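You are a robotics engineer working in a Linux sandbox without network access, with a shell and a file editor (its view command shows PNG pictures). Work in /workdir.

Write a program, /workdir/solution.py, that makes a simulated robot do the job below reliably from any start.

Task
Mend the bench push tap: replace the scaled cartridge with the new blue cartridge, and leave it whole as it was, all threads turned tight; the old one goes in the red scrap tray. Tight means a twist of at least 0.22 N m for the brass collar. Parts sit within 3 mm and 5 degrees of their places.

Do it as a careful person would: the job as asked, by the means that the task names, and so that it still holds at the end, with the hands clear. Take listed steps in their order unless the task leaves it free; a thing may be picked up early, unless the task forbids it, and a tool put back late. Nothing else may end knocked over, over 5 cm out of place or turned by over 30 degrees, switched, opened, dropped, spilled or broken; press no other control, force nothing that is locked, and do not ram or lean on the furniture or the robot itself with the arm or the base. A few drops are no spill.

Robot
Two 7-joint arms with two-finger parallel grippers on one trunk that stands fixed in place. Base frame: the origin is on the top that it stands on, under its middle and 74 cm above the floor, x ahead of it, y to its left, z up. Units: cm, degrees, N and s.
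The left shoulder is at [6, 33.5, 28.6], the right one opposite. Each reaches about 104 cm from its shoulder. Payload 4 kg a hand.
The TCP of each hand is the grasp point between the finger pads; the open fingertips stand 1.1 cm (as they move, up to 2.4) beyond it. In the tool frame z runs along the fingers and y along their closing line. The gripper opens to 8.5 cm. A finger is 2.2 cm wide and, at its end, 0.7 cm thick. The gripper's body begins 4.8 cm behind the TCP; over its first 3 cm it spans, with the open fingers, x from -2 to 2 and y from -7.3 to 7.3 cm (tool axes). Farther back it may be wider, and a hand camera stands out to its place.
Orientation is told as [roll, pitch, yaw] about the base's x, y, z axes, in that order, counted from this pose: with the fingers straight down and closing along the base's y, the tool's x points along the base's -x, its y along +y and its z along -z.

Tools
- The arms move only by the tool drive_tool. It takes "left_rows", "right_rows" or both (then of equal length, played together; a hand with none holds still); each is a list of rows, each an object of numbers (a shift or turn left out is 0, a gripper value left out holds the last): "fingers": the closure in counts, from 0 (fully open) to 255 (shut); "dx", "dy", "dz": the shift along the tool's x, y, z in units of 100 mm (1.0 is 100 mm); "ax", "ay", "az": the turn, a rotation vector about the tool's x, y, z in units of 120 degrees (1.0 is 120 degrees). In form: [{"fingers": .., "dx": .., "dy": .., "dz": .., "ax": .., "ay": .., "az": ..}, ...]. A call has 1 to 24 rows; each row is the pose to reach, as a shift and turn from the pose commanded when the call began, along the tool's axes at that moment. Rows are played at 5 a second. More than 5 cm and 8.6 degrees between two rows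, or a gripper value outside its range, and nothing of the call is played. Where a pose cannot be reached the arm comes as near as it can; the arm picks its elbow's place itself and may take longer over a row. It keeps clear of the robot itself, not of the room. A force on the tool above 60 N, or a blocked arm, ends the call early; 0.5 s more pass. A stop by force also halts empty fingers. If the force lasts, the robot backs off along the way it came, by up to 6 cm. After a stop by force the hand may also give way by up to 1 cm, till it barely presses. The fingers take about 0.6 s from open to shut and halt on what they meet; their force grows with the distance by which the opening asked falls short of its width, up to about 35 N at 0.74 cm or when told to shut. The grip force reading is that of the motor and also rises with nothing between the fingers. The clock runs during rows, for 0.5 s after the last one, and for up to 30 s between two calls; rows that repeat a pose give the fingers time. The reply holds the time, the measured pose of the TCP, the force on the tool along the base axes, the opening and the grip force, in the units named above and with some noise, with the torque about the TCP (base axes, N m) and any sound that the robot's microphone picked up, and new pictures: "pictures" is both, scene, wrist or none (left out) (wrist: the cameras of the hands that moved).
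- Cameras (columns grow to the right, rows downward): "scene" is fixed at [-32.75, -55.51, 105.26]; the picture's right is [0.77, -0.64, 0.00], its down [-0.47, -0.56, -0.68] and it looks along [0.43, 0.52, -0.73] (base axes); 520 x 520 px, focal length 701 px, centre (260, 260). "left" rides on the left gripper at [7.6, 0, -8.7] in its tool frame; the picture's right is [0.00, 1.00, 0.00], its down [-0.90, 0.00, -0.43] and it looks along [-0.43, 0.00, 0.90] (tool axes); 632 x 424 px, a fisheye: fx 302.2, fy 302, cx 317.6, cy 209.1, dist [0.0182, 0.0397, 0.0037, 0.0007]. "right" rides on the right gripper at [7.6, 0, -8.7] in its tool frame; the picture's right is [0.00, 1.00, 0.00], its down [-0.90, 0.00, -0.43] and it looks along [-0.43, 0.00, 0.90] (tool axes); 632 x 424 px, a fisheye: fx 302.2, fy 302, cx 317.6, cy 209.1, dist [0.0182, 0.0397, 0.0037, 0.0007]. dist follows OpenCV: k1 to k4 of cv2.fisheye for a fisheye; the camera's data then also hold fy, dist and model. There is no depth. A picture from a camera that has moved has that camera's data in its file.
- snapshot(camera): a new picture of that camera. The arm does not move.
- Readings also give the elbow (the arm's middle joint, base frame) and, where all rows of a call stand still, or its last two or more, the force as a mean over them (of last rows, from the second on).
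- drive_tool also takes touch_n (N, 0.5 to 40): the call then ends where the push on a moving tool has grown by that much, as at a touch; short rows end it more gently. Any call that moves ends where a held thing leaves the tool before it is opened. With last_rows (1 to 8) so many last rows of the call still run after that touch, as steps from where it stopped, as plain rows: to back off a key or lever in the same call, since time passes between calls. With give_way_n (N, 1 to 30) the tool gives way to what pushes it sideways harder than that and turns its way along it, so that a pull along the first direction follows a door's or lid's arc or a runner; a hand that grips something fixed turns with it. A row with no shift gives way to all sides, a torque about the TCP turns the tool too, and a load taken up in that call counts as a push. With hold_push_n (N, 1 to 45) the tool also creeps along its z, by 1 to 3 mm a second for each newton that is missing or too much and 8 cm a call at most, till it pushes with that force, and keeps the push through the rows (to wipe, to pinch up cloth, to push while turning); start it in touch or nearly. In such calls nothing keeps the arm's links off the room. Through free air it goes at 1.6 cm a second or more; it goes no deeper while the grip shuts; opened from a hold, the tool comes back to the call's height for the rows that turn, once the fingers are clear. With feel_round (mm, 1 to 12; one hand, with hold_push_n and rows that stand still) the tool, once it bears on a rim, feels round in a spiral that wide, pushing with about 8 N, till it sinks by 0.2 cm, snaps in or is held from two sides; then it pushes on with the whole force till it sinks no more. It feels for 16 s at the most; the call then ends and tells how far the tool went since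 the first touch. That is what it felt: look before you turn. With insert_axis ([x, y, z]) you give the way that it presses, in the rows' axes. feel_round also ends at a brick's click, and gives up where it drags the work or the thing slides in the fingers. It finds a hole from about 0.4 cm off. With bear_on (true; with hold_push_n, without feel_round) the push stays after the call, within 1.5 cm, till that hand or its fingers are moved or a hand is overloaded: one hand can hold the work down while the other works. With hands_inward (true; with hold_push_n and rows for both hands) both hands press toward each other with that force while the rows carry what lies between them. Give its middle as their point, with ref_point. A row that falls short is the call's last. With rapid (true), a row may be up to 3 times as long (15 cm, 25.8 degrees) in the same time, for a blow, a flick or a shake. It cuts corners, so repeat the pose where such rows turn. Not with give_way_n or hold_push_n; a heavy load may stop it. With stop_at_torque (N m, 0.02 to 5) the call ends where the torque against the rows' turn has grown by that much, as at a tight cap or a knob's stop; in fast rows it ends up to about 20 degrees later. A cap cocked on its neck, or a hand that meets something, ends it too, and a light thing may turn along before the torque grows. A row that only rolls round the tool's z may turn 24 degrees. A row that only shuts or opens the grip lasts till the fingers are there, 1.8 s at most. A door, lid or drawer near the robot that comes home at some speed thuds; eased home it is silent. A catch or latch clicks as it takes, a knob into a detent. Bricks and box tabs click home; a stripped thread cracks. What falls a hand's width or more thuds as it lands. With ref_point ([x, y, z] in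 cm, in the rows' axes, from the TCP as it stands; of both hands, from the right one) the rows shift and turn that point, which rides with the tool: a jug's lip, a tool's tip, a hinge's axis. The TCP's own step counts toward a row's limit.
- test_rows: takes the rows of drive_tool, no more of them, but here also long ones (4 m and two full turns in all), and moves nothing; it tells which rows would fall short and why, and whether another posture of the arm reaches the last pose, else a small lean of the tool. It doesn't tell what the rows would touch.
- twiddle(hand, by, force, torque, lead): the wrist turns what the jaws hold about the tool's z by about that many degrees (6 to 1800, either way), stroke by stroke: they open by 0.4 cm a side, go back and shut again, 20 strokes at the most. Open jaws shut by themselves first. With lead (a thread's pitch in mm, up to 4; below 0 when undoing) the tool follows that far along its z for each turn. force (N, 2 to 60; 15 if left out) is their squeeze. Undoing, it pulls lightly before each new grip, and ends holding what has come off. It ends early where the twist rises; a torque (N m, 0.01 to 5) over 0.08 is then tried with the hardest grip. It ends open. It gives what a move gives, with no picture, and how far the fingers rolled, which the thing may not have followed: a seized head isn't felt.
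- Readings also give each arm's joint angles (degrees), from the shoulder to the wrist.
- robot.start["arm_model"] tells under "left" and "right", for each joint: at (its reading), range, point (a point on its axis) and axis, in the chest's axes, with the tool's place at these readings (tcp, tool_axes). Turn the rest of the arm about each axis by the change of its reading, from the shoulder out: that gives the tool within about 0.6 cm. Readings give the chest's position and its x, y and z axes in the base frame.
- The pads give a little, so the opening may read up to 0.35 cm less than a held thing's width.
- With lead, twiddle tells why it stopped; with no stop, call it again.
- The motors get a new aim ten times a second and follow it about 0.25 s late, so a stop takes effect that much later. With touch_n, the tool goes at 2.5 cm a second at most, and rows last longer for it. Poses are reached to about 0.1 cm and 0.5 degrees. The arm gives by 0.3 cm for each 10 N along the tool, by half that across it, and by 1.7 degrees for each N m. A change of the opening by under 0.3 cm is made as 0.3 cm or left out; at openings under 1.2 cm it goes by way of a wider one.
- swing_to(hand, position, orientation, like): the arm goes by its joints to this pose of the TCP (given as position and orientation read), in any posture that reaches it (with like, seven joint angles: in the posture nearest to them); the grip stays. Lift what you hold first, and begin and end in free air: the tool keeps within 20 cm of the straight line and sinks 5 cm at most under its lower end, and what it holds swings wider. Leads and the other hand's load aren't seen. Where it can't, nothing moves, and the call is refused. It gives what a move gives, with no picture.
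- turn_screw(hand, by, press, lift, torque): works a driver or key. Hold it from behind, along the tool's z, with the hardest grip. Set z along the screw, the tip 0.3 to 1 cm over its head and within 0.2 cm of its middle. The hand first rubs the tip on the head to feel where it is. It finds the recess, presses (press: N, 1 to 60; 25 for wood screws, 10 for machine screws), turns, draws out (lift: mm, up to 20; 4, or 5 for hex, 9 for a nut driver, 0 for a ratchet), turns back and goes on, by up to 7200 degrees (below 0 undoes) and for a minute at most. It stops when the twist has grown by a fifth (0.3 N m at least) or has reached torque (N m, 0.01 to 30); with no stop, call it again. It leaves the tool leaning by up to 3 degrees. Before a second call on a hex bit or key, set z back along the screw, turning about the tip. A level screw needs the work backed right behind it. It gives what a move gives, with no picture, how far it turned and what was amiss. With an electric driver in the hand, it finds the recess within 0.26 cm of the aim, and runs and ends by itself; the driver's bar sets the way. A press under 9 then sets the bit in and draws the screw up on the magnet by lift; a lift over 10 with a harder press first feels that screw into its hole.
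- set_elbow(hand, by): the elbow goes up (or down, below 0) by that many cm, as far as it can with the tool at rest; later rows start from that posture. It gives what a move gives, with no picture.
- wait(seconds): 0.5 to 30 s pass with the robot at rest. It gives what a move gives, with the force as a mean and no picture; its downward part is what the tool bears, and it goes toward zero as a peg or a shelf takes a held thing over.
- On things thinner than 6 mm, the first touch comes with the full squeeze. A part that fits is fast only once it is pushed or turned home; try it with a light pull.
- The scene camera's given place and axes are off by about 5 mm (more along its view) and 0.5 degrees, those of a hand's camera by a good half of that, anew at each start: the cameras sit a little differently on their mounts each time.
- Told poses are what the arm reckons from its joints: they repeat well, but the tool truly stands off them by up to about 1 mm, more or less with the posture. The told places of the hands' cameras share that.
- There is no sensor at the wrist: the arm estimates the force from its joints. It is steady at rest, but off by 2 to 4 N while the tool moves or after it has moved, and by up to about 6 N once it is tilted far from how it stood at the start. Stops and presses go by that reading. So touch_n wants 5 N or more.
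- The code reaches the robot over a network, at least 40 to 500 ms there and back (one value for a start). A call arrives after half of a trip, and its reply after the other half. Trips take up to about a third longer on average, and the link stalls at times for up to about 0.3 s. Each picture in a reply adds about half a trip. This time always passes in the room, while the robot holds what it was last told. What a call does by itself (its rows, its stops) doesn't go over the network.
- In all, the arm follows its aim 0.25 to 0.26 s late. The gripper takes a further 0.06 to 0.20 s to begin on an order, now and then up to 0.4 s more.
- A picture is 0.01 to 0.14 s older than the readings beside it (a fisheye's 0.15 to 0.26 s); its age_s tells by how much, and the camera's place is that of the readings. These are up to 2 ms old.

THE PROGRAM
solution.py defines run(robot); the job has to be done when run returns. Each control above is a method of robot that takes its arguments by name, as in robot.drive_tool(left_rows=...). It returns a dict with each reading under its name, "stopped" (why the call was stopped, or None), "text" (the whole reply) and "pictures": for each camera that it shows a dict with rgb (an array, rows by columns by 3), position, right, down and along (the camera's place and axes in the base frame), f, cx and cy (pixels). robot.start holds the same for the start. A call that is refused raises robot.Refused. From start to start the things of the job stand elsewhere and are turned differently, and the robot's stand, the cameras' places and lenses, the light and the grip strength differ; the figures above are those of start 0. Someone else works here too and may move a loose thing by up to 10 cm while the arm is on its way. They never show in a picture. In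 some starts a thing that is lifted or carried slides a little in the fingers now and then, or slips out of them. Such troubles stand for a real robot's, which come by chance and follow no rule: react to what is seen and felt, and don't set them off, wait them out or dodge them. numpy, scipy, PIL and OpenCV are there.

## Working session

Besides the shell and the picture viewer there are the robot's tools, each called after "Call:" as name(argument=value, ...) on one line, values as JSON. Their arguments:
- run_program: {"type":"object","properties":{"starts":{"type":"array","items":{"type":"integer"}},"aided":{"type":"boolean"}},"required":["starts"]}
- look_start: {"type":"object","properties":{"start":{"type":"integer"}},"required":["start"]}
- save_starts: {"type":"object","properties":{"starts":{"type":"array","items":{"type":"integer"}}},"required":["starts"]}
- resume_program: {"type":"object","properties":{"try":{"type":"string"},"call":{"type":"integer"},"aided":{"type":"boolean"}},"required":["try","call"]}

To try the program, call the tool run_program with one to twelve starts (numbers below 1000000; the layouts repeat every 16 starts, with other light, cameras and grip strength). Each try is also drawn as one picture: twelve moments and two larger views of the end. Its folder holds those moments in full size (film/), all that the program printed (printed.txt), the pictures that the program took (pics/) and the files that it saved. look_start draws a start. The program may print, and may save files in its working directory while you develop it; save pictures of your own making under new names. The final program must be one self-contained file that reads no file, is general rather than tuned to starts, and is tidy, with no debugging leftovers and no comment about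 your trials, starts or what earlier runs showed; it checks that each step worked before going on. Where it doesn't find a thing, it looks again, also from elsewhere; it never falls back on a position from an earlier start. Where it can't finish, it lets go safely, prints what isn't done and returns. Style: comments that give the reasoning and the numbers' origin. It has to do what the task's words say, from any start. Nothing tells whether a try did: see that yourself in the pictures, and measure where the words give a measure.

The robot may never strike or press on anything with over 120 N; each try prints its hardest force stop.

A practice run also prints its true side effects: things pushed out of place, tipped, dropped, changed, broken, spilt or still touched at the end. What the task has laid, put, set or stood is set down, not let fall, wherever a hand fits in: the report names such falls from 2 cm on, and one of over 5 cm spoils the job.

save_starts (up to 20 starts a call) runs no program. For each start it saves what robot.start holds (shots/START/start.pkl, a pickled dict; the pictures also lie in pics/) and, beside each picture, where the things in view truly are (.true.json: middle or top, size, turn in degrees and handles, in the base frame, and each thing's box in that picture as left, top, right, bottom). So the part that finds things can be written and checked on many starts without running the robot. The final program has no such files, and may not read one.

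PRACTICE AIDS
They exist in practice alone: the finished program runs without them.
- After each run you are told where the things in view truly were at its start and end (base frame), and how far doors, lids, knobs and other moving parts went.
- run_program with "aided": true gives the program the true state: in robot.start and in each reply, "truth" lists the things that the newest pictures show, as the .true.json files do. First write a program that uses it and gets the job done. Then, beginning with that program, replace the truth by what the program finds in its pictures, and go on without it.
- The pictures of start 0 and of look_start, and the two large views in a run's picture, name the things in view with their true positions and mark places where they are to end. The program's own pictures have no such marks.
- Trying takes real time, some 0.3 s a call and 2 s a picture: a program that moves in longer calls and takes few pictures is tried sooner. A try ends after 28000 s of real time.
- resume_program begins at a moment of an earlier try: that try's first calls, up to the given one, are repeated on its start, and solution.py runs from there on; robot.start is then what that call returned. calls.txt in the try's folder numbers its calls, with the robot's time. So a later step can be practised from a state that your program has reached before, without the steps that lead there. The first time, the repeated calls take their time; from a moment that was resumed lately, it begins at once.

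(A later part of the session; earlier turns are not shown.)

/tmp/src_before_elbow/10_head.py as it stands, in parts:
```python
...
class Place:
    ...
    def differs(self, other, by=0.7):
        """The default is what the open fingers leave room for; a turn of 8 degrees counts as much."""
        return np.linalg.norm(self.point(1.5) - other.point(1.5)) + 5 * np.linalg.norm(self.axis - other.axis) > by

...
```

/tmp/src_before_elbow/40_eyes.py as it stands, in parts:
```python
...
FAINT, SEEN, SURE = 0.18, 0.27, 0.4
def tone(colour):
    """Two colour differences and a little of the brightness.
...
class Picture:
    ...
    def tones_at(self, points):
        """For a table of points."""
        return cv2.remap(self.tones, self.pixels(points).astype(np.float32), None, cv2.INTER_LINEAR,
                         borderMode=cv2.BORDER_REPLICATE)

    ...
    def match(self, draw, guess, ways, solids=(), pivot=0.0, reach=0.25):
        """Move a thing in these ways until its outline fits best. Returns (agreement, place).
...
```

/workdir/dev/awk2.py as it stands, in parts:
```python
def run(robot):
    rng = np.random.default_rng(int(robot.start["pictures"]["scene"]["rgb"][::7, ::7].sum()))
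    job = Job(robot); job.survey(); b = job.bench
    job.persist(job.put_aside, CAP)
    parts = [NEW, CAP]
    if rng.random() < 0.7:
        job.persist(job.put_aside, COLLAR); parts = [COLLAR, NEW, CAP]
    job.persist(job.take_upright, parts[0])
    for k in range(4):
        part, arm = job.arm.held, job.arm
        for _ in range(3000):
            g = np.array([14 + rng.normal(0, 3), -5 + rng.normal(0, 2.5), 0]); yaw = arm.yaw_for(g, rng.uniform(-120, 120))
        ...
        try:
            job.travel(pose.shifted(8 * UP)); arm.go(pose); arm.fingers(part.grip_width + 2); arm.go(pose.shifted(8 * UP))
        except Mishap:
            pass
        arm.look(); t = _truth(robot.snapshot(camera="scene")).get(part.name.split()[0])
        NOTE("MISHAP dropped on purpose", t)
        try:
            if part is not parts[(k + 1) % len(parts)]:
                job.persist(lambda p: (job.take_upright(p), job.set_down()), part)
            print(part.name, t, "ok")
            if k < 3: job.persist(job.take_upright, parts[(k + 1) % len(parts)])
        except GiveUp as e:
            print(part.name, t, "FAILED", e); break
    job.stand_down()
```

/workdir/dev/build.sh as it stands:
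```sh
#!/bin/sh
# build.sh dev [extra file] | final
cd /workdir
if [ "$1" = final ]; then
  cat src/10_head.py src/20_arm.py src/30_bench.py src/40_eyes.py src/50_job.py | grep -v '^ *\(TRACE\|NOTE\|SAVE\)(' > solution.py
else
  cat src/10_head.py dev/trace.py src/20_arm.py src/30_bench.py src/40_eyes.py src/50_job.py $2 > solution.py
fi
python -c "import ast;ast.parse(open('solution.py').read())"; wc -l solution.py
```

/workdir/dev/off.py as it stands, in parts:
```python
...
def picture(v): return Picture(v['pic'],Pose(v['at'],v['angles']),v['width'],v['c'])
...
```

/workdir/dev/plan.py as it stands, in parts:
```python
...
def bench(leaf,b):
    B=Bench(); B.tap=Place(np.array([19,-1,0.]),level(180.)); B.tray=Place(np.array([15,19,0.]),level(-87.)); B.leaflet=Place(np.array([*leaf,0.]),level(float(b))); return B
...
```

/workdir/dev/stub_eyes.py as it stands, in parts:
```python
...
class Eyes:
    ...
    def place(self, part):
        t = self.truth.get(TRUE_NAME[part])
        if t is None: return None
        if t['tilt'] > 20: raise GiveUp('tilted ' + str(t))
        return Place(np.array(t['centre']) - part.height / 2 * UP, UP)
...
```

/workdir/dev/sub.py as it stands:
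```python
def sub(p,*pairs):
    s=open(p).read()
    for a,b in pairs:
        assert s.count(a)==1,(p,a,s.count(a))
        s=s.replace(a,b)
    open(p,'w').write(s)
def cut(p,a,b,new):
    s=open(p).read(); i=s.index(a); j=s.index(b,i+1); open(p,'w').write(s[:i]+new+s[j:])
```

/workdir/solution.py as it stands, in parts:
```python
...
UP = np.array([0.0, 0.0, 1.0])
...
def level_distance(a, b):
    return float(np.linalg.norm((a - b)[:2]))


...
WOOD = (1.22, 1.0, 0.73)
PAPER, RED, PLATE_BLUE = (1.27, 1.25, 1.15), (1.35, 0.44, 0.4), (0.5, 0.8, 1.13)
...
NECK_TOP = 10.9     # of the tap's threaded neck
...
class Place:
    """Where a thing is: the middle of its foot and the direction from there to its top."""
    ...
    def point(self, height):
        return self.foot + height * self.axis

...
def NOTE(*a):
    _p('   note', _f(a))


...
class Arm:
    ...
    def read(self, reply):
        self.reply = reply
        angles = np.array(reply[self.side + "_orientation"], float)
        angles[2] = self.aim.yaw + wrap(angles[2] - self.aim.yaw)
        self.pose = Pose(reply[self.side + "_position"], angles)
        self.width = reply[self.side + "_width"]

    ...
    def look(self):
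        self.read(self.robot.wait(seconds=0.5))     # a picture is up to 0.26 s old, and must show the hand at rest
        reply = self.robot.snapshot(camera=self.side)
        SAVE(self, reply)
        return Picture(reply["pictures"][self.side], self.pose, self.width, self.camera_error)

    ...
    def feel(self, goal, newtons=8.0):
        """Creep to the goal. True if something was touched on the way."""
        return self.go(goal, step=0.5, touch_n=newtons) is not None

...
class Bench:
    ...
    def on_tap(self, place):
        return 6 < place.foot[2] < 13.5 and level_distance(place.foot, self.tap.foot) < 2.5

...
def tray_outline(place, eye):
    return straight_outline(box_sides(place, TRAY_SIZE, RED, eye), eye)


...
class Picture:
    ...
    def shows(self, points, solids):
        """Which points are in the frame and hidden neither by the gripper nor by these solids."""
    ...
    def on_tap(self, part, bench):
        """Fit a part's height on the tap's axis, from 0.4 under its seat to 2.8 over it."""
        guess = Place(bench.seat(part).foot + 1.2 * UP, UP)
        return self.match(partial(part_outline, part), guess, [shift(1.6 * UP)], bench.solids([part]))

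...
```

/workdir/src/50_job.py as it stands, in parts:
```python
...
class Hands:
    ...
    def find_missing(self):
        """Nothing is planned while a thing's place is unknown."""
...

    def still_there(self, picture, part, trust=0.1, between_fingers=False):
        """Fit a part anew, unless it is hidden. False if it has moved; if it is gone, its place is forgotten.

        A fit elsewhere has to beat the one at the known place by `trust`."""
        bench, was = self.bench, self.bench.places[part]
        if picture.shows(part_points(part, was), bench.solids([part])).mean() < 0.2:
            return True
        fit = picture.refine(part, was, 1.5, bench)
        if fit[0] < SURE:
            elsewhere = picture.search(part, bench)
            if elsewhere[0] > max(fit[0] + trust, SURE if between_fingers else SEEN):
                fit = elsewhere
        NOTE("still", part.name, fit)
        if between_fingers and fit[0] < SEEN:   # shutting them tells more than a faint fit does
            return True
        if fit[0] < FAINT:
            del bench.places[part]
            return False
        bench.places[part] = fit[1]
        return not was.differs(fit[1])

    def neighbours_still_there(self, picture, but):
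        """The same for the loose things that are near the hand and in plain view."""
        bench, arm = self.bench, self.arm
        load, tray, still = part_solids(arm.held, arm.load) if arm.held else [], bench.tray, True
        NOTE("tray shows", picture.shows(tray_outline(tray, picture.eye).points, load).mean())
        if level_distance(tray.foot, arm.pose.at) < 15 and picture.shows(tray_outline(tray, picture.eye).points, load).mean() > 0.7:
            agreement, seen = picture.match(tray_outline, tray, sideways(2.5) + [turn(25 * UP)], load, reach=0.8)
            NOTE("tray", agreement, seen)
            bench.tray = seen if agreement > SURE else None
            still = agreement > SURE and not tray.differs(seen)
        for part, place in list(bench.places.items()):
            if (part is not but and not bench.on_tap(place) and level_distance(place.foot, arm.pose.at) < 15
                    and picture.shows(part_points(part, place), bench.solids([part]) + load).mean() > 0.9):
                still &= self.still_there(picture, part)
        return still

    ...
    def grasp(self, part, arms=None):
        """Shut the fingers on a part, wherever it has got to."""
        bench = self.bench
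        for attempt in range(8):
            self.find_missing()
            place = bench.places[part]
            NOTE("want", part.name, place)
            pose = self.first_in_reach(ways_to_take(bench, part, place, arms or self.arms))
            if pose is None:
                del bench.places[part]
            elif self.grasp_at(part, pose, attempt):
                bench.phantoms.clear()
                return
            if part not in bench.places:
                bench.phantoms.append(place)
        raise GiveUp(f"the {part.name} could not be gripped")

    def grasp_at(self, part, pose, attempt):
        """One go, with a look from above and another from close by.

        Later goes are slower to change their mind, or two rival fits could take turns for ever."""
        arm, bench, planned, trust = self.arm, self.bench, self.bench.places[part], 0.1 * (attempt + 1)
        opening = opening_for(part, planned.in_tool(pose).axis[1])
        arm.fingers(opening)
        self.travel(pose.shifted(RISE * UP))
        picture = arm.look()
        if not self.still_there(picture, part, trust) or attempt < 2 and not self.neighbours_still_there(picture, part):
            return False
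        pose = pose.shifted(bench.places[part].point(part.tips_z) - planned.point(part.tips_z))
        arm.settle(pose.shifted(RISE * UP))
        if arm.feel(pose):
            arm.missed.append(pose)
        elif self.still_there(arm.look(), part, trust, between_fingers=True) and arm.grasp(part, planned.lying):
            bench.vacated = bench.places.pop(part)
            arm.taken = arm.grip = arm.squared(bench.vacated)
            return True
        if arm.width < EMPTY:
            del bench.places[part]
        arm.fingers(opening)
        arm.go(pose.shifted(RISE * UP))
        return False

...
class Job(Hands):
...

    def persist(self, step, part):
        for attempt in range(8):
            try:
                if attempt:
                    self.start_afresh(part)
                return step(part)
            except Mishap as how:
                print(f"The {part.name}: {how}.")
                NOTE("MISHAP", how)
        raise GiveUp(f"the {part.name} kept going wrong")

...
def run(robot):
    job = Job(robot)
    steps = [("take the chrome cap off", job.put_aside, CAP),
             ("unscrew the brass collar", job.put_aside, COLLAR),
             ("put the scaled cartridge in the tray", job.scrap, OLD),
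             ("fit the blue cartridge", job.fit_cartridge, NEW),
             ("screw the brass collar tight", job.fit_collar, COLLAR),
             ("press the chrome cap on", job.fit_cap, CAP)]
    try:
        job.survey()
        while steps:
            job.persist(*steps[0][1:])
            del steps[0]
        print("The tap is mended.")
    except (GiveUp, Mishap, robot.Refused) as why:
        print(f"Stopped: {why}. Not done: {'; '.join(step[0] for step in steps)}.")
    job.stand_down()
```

```bash
cd /workdir; cat > /tmp/e13.py <<'E'
exec(open('dev/sub.py').read())
sub('src/50_job.py',
 ("""        if arm.feel(pose):
            arm.missed.append(pose)
        elif self.still_there(arm.look(), part, trust, between_fingers=True) and arm.grasp(part, planned.lying):
""","""        # Any grip will do to carry a fallen or a puzzling part into the open, where it shows better.
        anyhow = planned.lying or attempt > 2 and not bench.on_tap(planned)
        if arm.feel(pose):
            arm.missed.append(pose)
        elif self.still_there(arm.look(), part, trust, between_fingers=True) and arm.grasp(part, anyhow):
"""),
 ("""    def persist(self, step, part):
""","""    def persist(self, name, step, part):
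"""),
 ("""print(f"The {part.name}: {how}.")""","""print(f"Trying to {name}: {how}.")"""),
 ("job.persist(*steps[0][1:])","job.persist(*steps[0])"),
 ("""        if level_distance(tray.foot, arm.pose.at) < 15 and picture.shows(tray_outline(tray, picture.eye).points, load).mean() > 0.7:
""","""        if level_distance(tray.foot, arm.pose.at) < 15 and picture.shows(rim, load).mean() > 0.7:
"""),
 ("""        NOTE("tray shows", picture.shows(tray_outline(tray, picture.eye).points, load).mean())
""","""        rim = tray_outline(tray, picture.eye).points
"""),
)
E
python /tmp/e13.py; sed -i 's/job.persist(job\./job.persist("x", job./g; s/job.persist(lambda/job.persist("x", lambda/' dev/awk.py dev/awk2.py; sh dev/build.sh final; awk 'length>120{print FILENAME":"FNR": "length": "$0}' solution.py; python - <<'E'
import ast,re,collections
s=open('/workdir/solution.py').read(); t=ast.parse(s)
names=[]
for n in ast.walk(t):
    if isinstance(n,(ast.FunctionDef,ast.ClassDef)): names.append(n.name)
    if isinstance(n,ast.Name) and isinstance(n.ctx,ast.Store): names.append(n.id)
    if isinstance(n,ast.Attribute) and isinstance(n.ctx,ast.Store): names.append(n.attr)
    if isinstance(n,(ast.Import,ast.ImportFrom)): names+=[(a.asname or a.name) for a in n.names]
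loads=collections.Counter([n.id for n in ast.walk(t) if isinstance(n,ast.Name) and isinstance(n.ctx,ast.Load)]+[n.attr for n in ast.walk(t) if isinstance(n,ast.Attribute) and isinstance(n.ctx,ast.Load)])
print('never read:',sorted({n for n in names if not loads[n]}))
for f in ast.walk(t):
    if isinstance(f,ast.FunctionDef):
        st={n.id for n in ast.walk(f) if isinstance(n,ast.Name) and isinstance(n.ctx,ast.Store)}|{a.arg for a in f.args.args}
        ld={n.id for n in ast.walk(f) if isinstance(n,ast.Name) and isinstance(n.ctx,ast.Load)}
        u=st-ld-{'_','self'}
        if u: print(f.name,u)
E
```

```text
1499 solution.py
solution.py:330: 122:             if np.linalg.norm((self.pose.at - goal.at)[:2]) < 0.05 and np.abs(self.pose.angles - goal.angles).max() < 0.4:
solution.py:747: 125:         lit = np.where(enter == first, not place.lying, place.lying & ((eye + enter[:, None] * ray) @ top > 0.7071 * radius))
solution.py:919: 123:         off, *others = (np.linalg.norm(self.tones_at(grid) - tone(known), axis=-1) for known in (colour, WOOD, PLATE_BLUE))
solution.py:966: 121:         return self.match(partial(part_outline, part), Place(taken.foot - UP, taken.axis), ways, solids, part.tips_z + 1)
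solution.py:1255: 124:         top = max([NECK_TOP] + [place.point(part.height)[2] for part, place in bench.places.items() if bench.on_tap(place)])
never read: ['_', '__init__', '__post_init__', 'run']
```

```bash
cd /workdir; cat > /tmp/e14.py <<'E'
exec(open('dev/sub.py').read())
sub('src/20_arm.py',
 ("if np.linalg.norm((self.pose.at - goal.at)[:2]) < 0.05 and","if level_distance(self.pose.at, goal.at) < 0.05 and"))
sub('src/40_eyes.py',
 ("""        lit = np.where(enter == first, not place.lying, place.lying & ((eye + enter[:, None] * ray) @ top > 0.7071 * radius))
""","""        on_crest = (eye + enter[:, None] * ray) @ top > radius * np.cos(np.radians(45))
        lit = np.where(enter == first, not place.lying, place.lying & on_crest)
"""),
 ("""        off, *others = (np.linalg.norm(self.tones_at(grid) - tone(known), axis=-1) for known in (colour, WOOD, PLATE_BLUE))
""","""        tones = self.tones_at(grid)
        off, *others = (np.linalg.norm(tones - tone(known), axis=-1) for known in (colour, WOOD, PLATE_BLUE))
"""),
 ("""        return self.match(partial(part_outline, part), Place(taken.foot - UP, taken.axis), ways, solids, part.tips_z + 1)
""","""        guess = Place(taken.foot - UP, taken.axis)
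        return self.match(partial(part_outline, part), guess, ways, solids, part.tips_z + 1)
"""))
sub('src/50_job.py',
 ("""        top = max([NECK_TOP] + [place.point(part.height)[2] for part, place in bench.places.items() if bench.on_tap(place)])
""","""        tops = [place.point(part.height)[2] for part, place in bench.places.items() if bench.on_tap(place)]
        top = max([NECK_TOP, *tops])
"""))
E
python /tmp/e14.py; sh dev/build.sh final; awk 'length>120{print FNR": "length}' solution.py; cat dev/inject.py; sh dev/build.sh dev dev/inject.py
```

```text
1503 solution.py


_RNG = [None, {}]
_rows0, _run0 = Arm.rows, run
_play0 = Arm.play
def _play(self, poses, **options):
    rng, done = _RNG
    far = len(poses) > 3 and np.linalg.norm(poses[-1].at - self.aim.at) > 5
    if self.held and not options and far and done.get(self.held.name, 0) < 2 and rng.random() < 0.2:
        done[self.held.name] = done.get(self.held.name, 0) + 1
        k = int(rng.integers(1, min(len(poses), 19)))
        rows = self.rows(poses[:k + 1] + [poses[min(k + 1, len(poses) - 1)]] * 4)[:24]
        k = min(k, len(rows) - 5)
        rows[max(k - 1, 0)]["fingers"] = 255 * (1 - (self.held.grip_width + 0.35) / WIDEST)
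        rows[k + 3]["fingers"] = 255
        NOTE("INJECT", self.held.name, poses[k].at)
        self.read(self.robot.drive_tool(**{self.side + "_rows": rows})); self.aim = self.pose
        self.read(self.robot.wait(seconds=0.7)); self.aim = self.pose
        TRACE(self, "inject")
        if abs(self.width - self.held.grip_width) > 0.3 and self.width < 0.4:
            self.held = None
            raise Mishap("injected drop")
        return _play0(self, between(self.aim, poses[min(k + 1, len(poses) - 1)], 3.0, 8.0) + poses[k + 2:])
    return _play0(self, poses, **options)
Arm.play = _play
def run(robot):
    _RNG[0] = np.random.default_rng(int(robot.start["pictures"]["scene"]["rgb"][::7, ::7].sum()))
    _run0(robot)
1569 solution.py
```

```bash
cd /workdir; sh dev/build.sh dev
```

```text
1541 solution.py
```

Call:
run_program(starts=[34,66,252,253,254,255], aided=true)

```text
start 34: the program ran to its end; ended at 516 s after 243 calls; force stops 0; side effects: none; picture: runs/036_start34/film.png
truly, at the start (base frame, cm): blue cartridge middle [7.8, 3.8, 3.2], turned -44.0 degrees; chrome push cap middle [19.0, -1.0, 12.1], turned -90.0 degrees; scrap top [15.0, 19.0, 0.4], turned -87.0 degrees; push tap leaflet middle [36.0, -4.8, 13.3], turned -86.0 degrees
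truly, at the end (base frame, cm): blue cartridge middle [7.8, 3.8, 3.2], turned -44.0 degrees; brass collar middle [19.0, -1.0, 10.7], turned -90.0 degrees; chrome push cap middle [15.3, -36.0, 2.4], turned -173.0 degrees; scaled cartridge middle [19.0, -1.0, 10.6], turned -90.0 degrees; scrap top [15.0, 19.0, 0.4], turned -87.0 degrees; dispenser tank body middle [18.5, -51.0, 7.6], turned -90.0 degrees; dispenser leaflet middle [38.9, -66.0, 13.3], turned -90.0 degrees
Trying to take the chrome cap off: it slipped out of the fingers.
Stopped: the chrome cap could not be gripped. Not done: take the chrome cap off; unscrew the brass collar; put the scaled cartridge in the tray; fit the blue cartridge; screw the brass collar tight; press the chrome cap on.

start 66: the program ran to its end; ended at 553 s after 344 calls; force stops 0; side effects: none; picture: runs/036_start66/film.png
truly, at the start (base frame, cm): blue cartridge middle [7.8, 3.8, 3.2], turned -44.0 degrees; chrome push cap middle [19.0, -1.0, 12.1], turned -90.0 degrees; scrap top [15.0, 19.0, 0.4], turned -87.0 degrees; push tap leaflet middle [36.0, -4.8, 13.3], turned -86.0 degrees
truly, at the end (base frame, cm): chrome push cap middle [19.0, -1.0, 12.1], turned -89.0 degrees; scaled cartridge middle [15.1, 18.0, 3.6], turned -63.0 degrees; scrap top [15.0, 19.0, 0.4], turned -87.0 degrees; dispenser tank body middle [18.5, -51.0, 7.6], turned -90.0 degrees; dispenser leaflet middle [38.9, -66.0, 13.3], turned -90.0 degrees
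The tap is mended.

start 252: the program ran to its end; ended at 545 s after 332 calls; force stops 0; side effects: none; picture: runs/036_start252/film.png
truly, at the start (base frame, cm): blue cartridge middle [10.6, -15.3, 3.2], turned -170.0 degrees; chrome push cap middle [19.0, -1.0, 12.1], turned -90.0 degrees; scrap top [15.0, 19.0, 0.4], turned -87.0 degrees; push tap leaflet middle [38.5, -8.1, 13.3], turned -86.0 degrees; red scrap tray middle [15.0, 19.0, 1.6], turned -87.0 degrees
truly, at the end (base frame, cm): chrome push cap middle [19.0, -1.0, 12.1], turned -86.0 degrees; scaled cartridge middle [15.1, 18.0, 3.6], turned -78.0 degrees; scrap top [15.0, 19.0, 0.4], turned -87.0 degrees; dispenser tank body middle [18.5, -51.0, 7.6], turned -90.0 degrees; dispenser leaflet middle [38.9, -66.0, 13.3], turned -90.0 degrees
The tap is mended.

start 253: the program ran to its end; ended at 566 s after 338 calls; force stops 0; side effects: none; picture: runs/036_start253/film.png
truly, at the start (base frame, cm): blue cartridge middle [23.2, -8.2, 3.2], turned -98.0 degrees; chrome push cap middle [19.0, -1.0, 12.1], turned -90.0 degrees; scrap top [15.0, 19.0, 0.4], turned -87.0 degrees; push tap leaflet middle [37.8, 0.8, 13.3], turned -94.0 degrees; red scrap tray middle [15.0, 19.0, 1.6], turned -87.0 degrees
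truly, at the end (base frame, cm): chrome push cap middle [19.0, -1.0, 12.1], turned -90.0 degrees; scaled cartridge middle [15.1, 17.9, 3.6], turned -79.0 degrees; scrap top [15.0, 19.0, 0.4], turned -87.0 degrees; dispenser tank body middle [18.5, -51.0, 7.6], turned -90.0 degrees; dispenser leaflet middle [38.9, -66.0, 13.3], turned -90.0 degrees
The tap is mended.

start 254: the program ran to its end; ended at 512 s after 340 calls; force stops 0; side effects: none; picture: runs/036_start254/film.png
truly, at the start (base frame, cm): blue cartridge middle [24.6, 11.3, 3.2], turned -124.0 degrees; chrome push cap middle [19.0, -1.0, 12.1], turned -90.0 degrees; scrap top [15.0, 19.0, 0.4], turned -87.0 degrees; push tap leaflet middle [39.6, -1.1, 13.3], turned -90.0 degrees; red scrap tray middle [15.0, 19.0, 1.6], turned -87.0 degrees
truly, at the end (base frame, cm): chrome push cap middle [19.0, -1.0, 12.1], turned -89.0 degrees; scaled cartridge middle [15.2, 17.9, 3.6], turned -73.0 degrees; scrap top [15.0, 19.0, 0.4], turned -87.0 degrees; dispenser tank body middle [18.5, -51.0, 7.6], turned -90.0 degrees; dispenser leaflet middle [38.9, -66.0, 13.3], turned -90.0 degrees
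The tap is mended.

start 255: the program ran to its end; ended at 617 s after 342 calls; force stops 0; side effects: none; picture: runs/036_start255/film.png
truly, at the start (base frame, cm): blue cartridge middle [14.1, -11.4, 3.2], turned 79.0 degrees; chrome push cap middle [19.0, -1.0, 12.1], turned -90.0 degrees; scrap top [15.0, 19.0, 0.4], turned -87.0 degrees; push tap leaflet middle [35.0, -2.3, 13.3], turned -93.0 degrees
truly, at the end (base frame, cm): chrome push cap middle [19.0, -1.0, 12.1], turned -90.0 degrees; scaled cartridge middle [15.1, 17.9, 3.6], turned -78.0 degrees; scrap top [15.0, 19.0, 0.4], turned -87.0 degrees; dispenser tank body middle [18.5, -51.0, 7.6], turned -90.0 degrees; dispenser leaflet middle [38.9, -66.0, 13.3], turned -90.0 degrees
The tap is mended.
```

```bash
cd /workdir; grep -a -B4 -A3 'MISHAP' runs/036_start34/log.txt | cut -c1-220 | head -12;  awk '/MISHAP/{c++} c>=1' runs/036_start34/log.txt | grep -a '^ *note\|fingers  \|stopped' | sed 's/ F .* w / w /' | cut -c1-100 | head -50
```

```text
   shot 21 follow_load {'blue': ([7.8, 3.8, 3.2], 0), 'brass': ([19.0, -1.0, 10.7], 0), 'chrome': ([18.9, -0.9, 19.5], 0), 'scaled': ([19.0, -1.0, 10.6], 0)}
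   note load 0.51 <[-0.06, 0.0, 3.63] t180 b180> <[18.93, -0.9, 16.89] t0 b83>
   note set down left [18.95, -14.05, 3.63] [0.0, -0.21, 45.21]
 136.7 l play  [18.89, -14.03, 18.85] [0.2, -0.3, 45.3] F [0.2, -0.8, 0.9] Tz -0.01 w 0.0 g 22.4 j7 20.8 ez 55.71 stopped in row 9 (left hand): the held thing left the tool; the comman ['heard: thud']
   note MISHAP it slipped out of the fingers
 138.1 l fingers 6.75 [18.9, -14.03, 18.8] [0.2, -0.2, 45.3] F [0.5, -0.9, 0.7] Tz 0.04 w 6.72 g 0.1 j7 20.7 ez 55.71  
 141.5 l play  [19.98, -0.04, 30.0] [-0.1, -0.3, -2.5] F [-0.1, -1.4, -1.8] Tz 0.02 w 6.72 g 0.1 j7 65.4 ez 59.01  
   shot 22 seek {'blue': ([7.8, 3.8, 3.2], 0), 'brass': ([19.0, -1.0, 10.7], 0), 'chrome': ([14.8, -36.0, 2.4], 90), 'scaled': ([19.0, -1.0, 10.6], 0)}
   note MISHAP it slipped out of the fingers
   note seek chrome cap 0.11 <[25.92, -27.29, 5.1] t180 b0>
   note seek chrome cap 0.13 <[24.39, -27.51, 0.0] t0 b0>
   note seek chrome cap 0.19 <[20.42, -27.9, 2.4] t90 b14>
   note seek chrome cap 0.03 <[26.54, -0.83, 2.4] t90 b-152>
   note seek chrome cap 0.18 <[-1.24, -23.01, 0.0] t0 b0>
   note seek chrome cap 0.26 <[14.81, -38.64, 2.4] t90 b95>
   note seek chrome cap 0.14 <[21.65, -7.04, 2.9] t90 b76>
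   note seek chrome cap 0.19 <[22.12, -22.77, 0.0] t0 b0>
   note seek chrome cap 0.22 <[14.65, -32.21, 0.0] t0 b0>
   note seek chrome cap 0.0 None
   note want chrome cap <[14.81, -38.64, 2.4] t90 b95>
   note chosen right [15.3, -36.04, 3.6] [0.0, -40.0, -175.09]
   note still chrome cap 0.31 <[14.76, -38.74, 2.4] t90 b87>
   note want chrome cap <[14.76, -38.74, 2.4] t90 b87>
   note chosen right [15.61, -36.23, 3.6] [0.0, -40.0, -183.12]
   note still chrome cap 0.3 <[15.25, -38.61, 2.4] t90 b94>
   note want chrome cap <[15.25, -38.61, 2.4] t90 b94>
   note chosen right [15.76, -36.01, 3.6] [0.0, -40.0, -175.54]
   note still chrome cap 0.32 <[14.81, -38.74, 2.4] t90 b87>
   note want chrome cap <[14.81, -38.74, 2.4] t90 b87>
   note chosen right [15.64, -36.23, 3.6] [0.0, -40.0, -182.68]
   note still chrome cap 0.3 <[15.21, -38.62, 2.4] t90 b94>
   note want chrome cap <[15.21, -38.62, 2.4] t90 b94>
   note chosen right [15.76, -36.03, 3.6] [0.0, -40.0, -176.43]
   note still chrome cap 0.3 <[14.76, -38.74, 2.4] t90 b87>
   note want chrome cap <[14.76, -38.74, 2.4] t90 b87>
   note chosen right [15.61, -36.23, 3.6] [0.0, -40.0, -183.12]
   note still chrome cap 0.31 <[14.8, -38.71, 2.4] t90 b88>
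 450.3 r play {'touch_n': 8.0} [15.59, -36.28, 4.38] [0.6, -40.0, -183.5] w 7.12 g 0.4 j7 -35.6 ez 5
   note want chrome cap <[14.8, -38.71, 2.4] t90 b88>
   note chosen right [15.22, -36.99, 3.6] [0.0, -40.0, -242.23]
   note still chrome cap 0.42 <[15.64, -38.54, 2.4] t90 b97>
   note want chrome cap <[15.64, -38.54, 2.4] t90 b97>
   note chosen right [16.05, -35.92, 3.6] [0.0, -40.0, -173.3]
   note still chrome cap 0.34 <[15.55, -38.65, 2.4] t90 b92>
 502.4 r play {'touch_n': 8.0} [16.11, -35.99, 4.41] [0.1, -39.9, -173.3] w 7.12 g 0.7 j7 -35.7 ez 5
```

View /workdir/runs/036_start34/film.png

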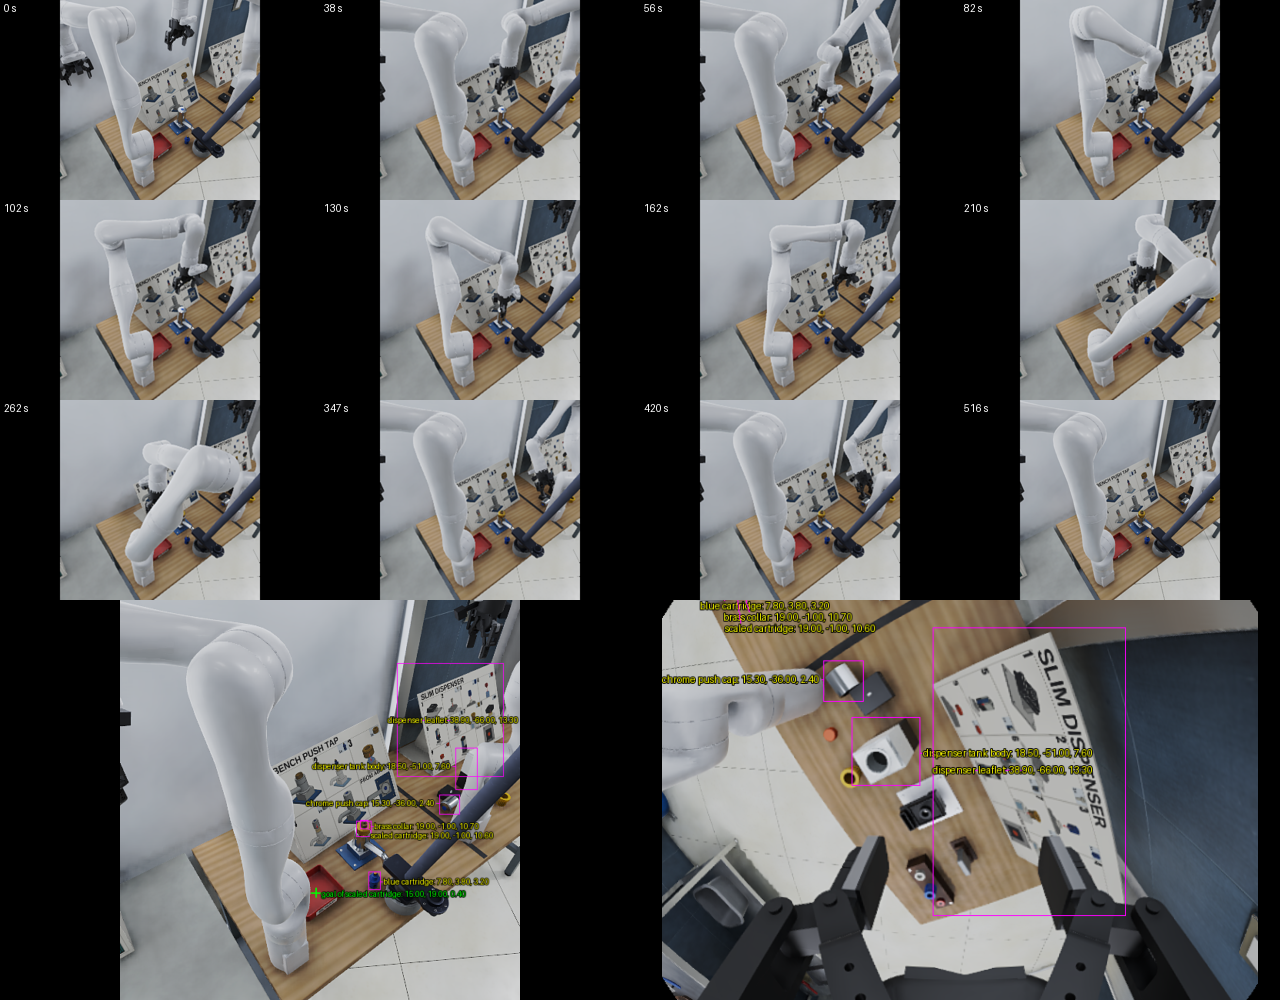

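```bash
cd /workdir; cat > /tmp/e15.py <<'E'
exec(open('dev/sub.py').read())
sub('src/50_job.py',
 ("trust=0.1, between","trust=1.0, between"),
 ("A fit elsewhere has to beat the one at the known place by `trust`.","The more trust in the known place, the better or the farther off a new fit has to be to count."),
 ("max(fit[0] + trust, SURE","max(fit[0] + 0.1 * trust, SURE"),
 ("        return not was.differs(fit[1])\n","        return not was.differs(fit[1], by=0.7 * trust)\n"),
 ("self.bench.places[part], 0.1 * (attempt + 1)","self.bench.places[part], 1 + attempt / 2"),
 ("""        for attempt in range(8):
            self.find_missing()
            place = bench.places[part]""","""        for attempt in range(12):
            self.find_missing()
            place = bench.places[part]"""),
)
E
python /tmp/e15.py; grep -n '13[5-9]\.[0-9] s\|14[0-2]\.[0-9] s' runs/036_start34/calls.txt | head -12
cat > dev/res34.py <<'E'


def run(robot):
    exec(open('/workdir/dev/res34_state.py').read(), globals())
E
grep -a 'calibrated\|seek red\|seek blue' runs/036_start34/log.txt; grep -a -m3 '' runs/036_start34/calls.txt; ls dev
```

```text
80:80 136.7 s drive_tool
81:81 138.1 s drive_tool
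82:82 138.3 s test_rows
83:83 141.5 s drive_tool
84:84 142.7 s wait
85:85 142.8 s snapshot
   note calibrated [-0.08, -0.18, -0.14, -0.25, 0.08, -0.04] <[19.05, -1.11, 0.0] t90 b180> <[26.62, -5.5, 0.0] t90 b4>
   note calibrated [-0.03, -0.24, 0.36, -0.27, 0.04, 0.05] <[18.9, -1.03, 0.0] t90 b180> <[26.62, -5.5, 0.0] t90 b4>
   note seek red scrap tray 0.81 <[14.88, 18.97, 0.0] t90 b93>
   note seek blue cartridge 0.59 <[7.79, 3.76, 0.0] t0 b0>
1 1.8 s drive_tool
2 5.8 s swing_to
3 7.8 s drive_tool
awk.py
awk2.py
base.py
build.sh
calib0.py
cam.py
col.py
e1.py
e10.py
e2.py
e3.py
e4.py
e5.py
e6.py
e7.py
e8.py
e9.py
elb.py
inject.py
job_drop.py
job_stats.py
low.py
match0.py
mont.py
moved.py
off.py
off2.py
ov.py
plan.py
reach.py
res34.py
slides.py
slides2.py
slides3.py
slips.py
story.py
stub_eyes.py
sub.py
t1.py
t_cal.py
t_cal2.py
t_col.py
t_crop.py
t_fall.py
t_fp.py
t_fp2.py
t_fp3.py
t_fp4.py
t_fp5.py
t_fp6.py
t_over.py
t_parts.py
trace.py
vm.py
```

```bash
cd /workdir && ls && cat dev/build.sh && wc -l src/*.py && ls runs | tail -20
```

```text
dev
pics
runs
shots
solution.py
src
src_aided
start0
#!/bin/sh
# build.sh dev [extra file] | final
cd /workdir
if [ "$1" = final ]; then
  cat src/10_head.py src/20_arm.py src/30_bench.py src/40_eyes.py src/50_job.py | grep -v '^ *\(TRACE\|NOTE\|SAVE\)(' > solution.py
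else
  cat src/10_head.py dev/trace.py src/20_arm.py src/30_bench.py src/40_eyes.py src/50_job.py $2 > solution.py
fi
python -c "import ast;ast.parse(open('solution.py').read())"; wc -l solution.py
  153 src/10_head.py
  232 src/20_arm.py
  311 src/30_bench.py
  334 src/40_eyes.py
  488 src/50_job.py
 1518 total
033_start240
033_start241
033_start242
033_start243
034_start240
034_start243
034_start244
034_start245
034_start246
034_start247
034_start248
034_start249
035_start234
035_start235
036_start252
036_start253
036_start254
036_start255
036_start34
036_start66
```

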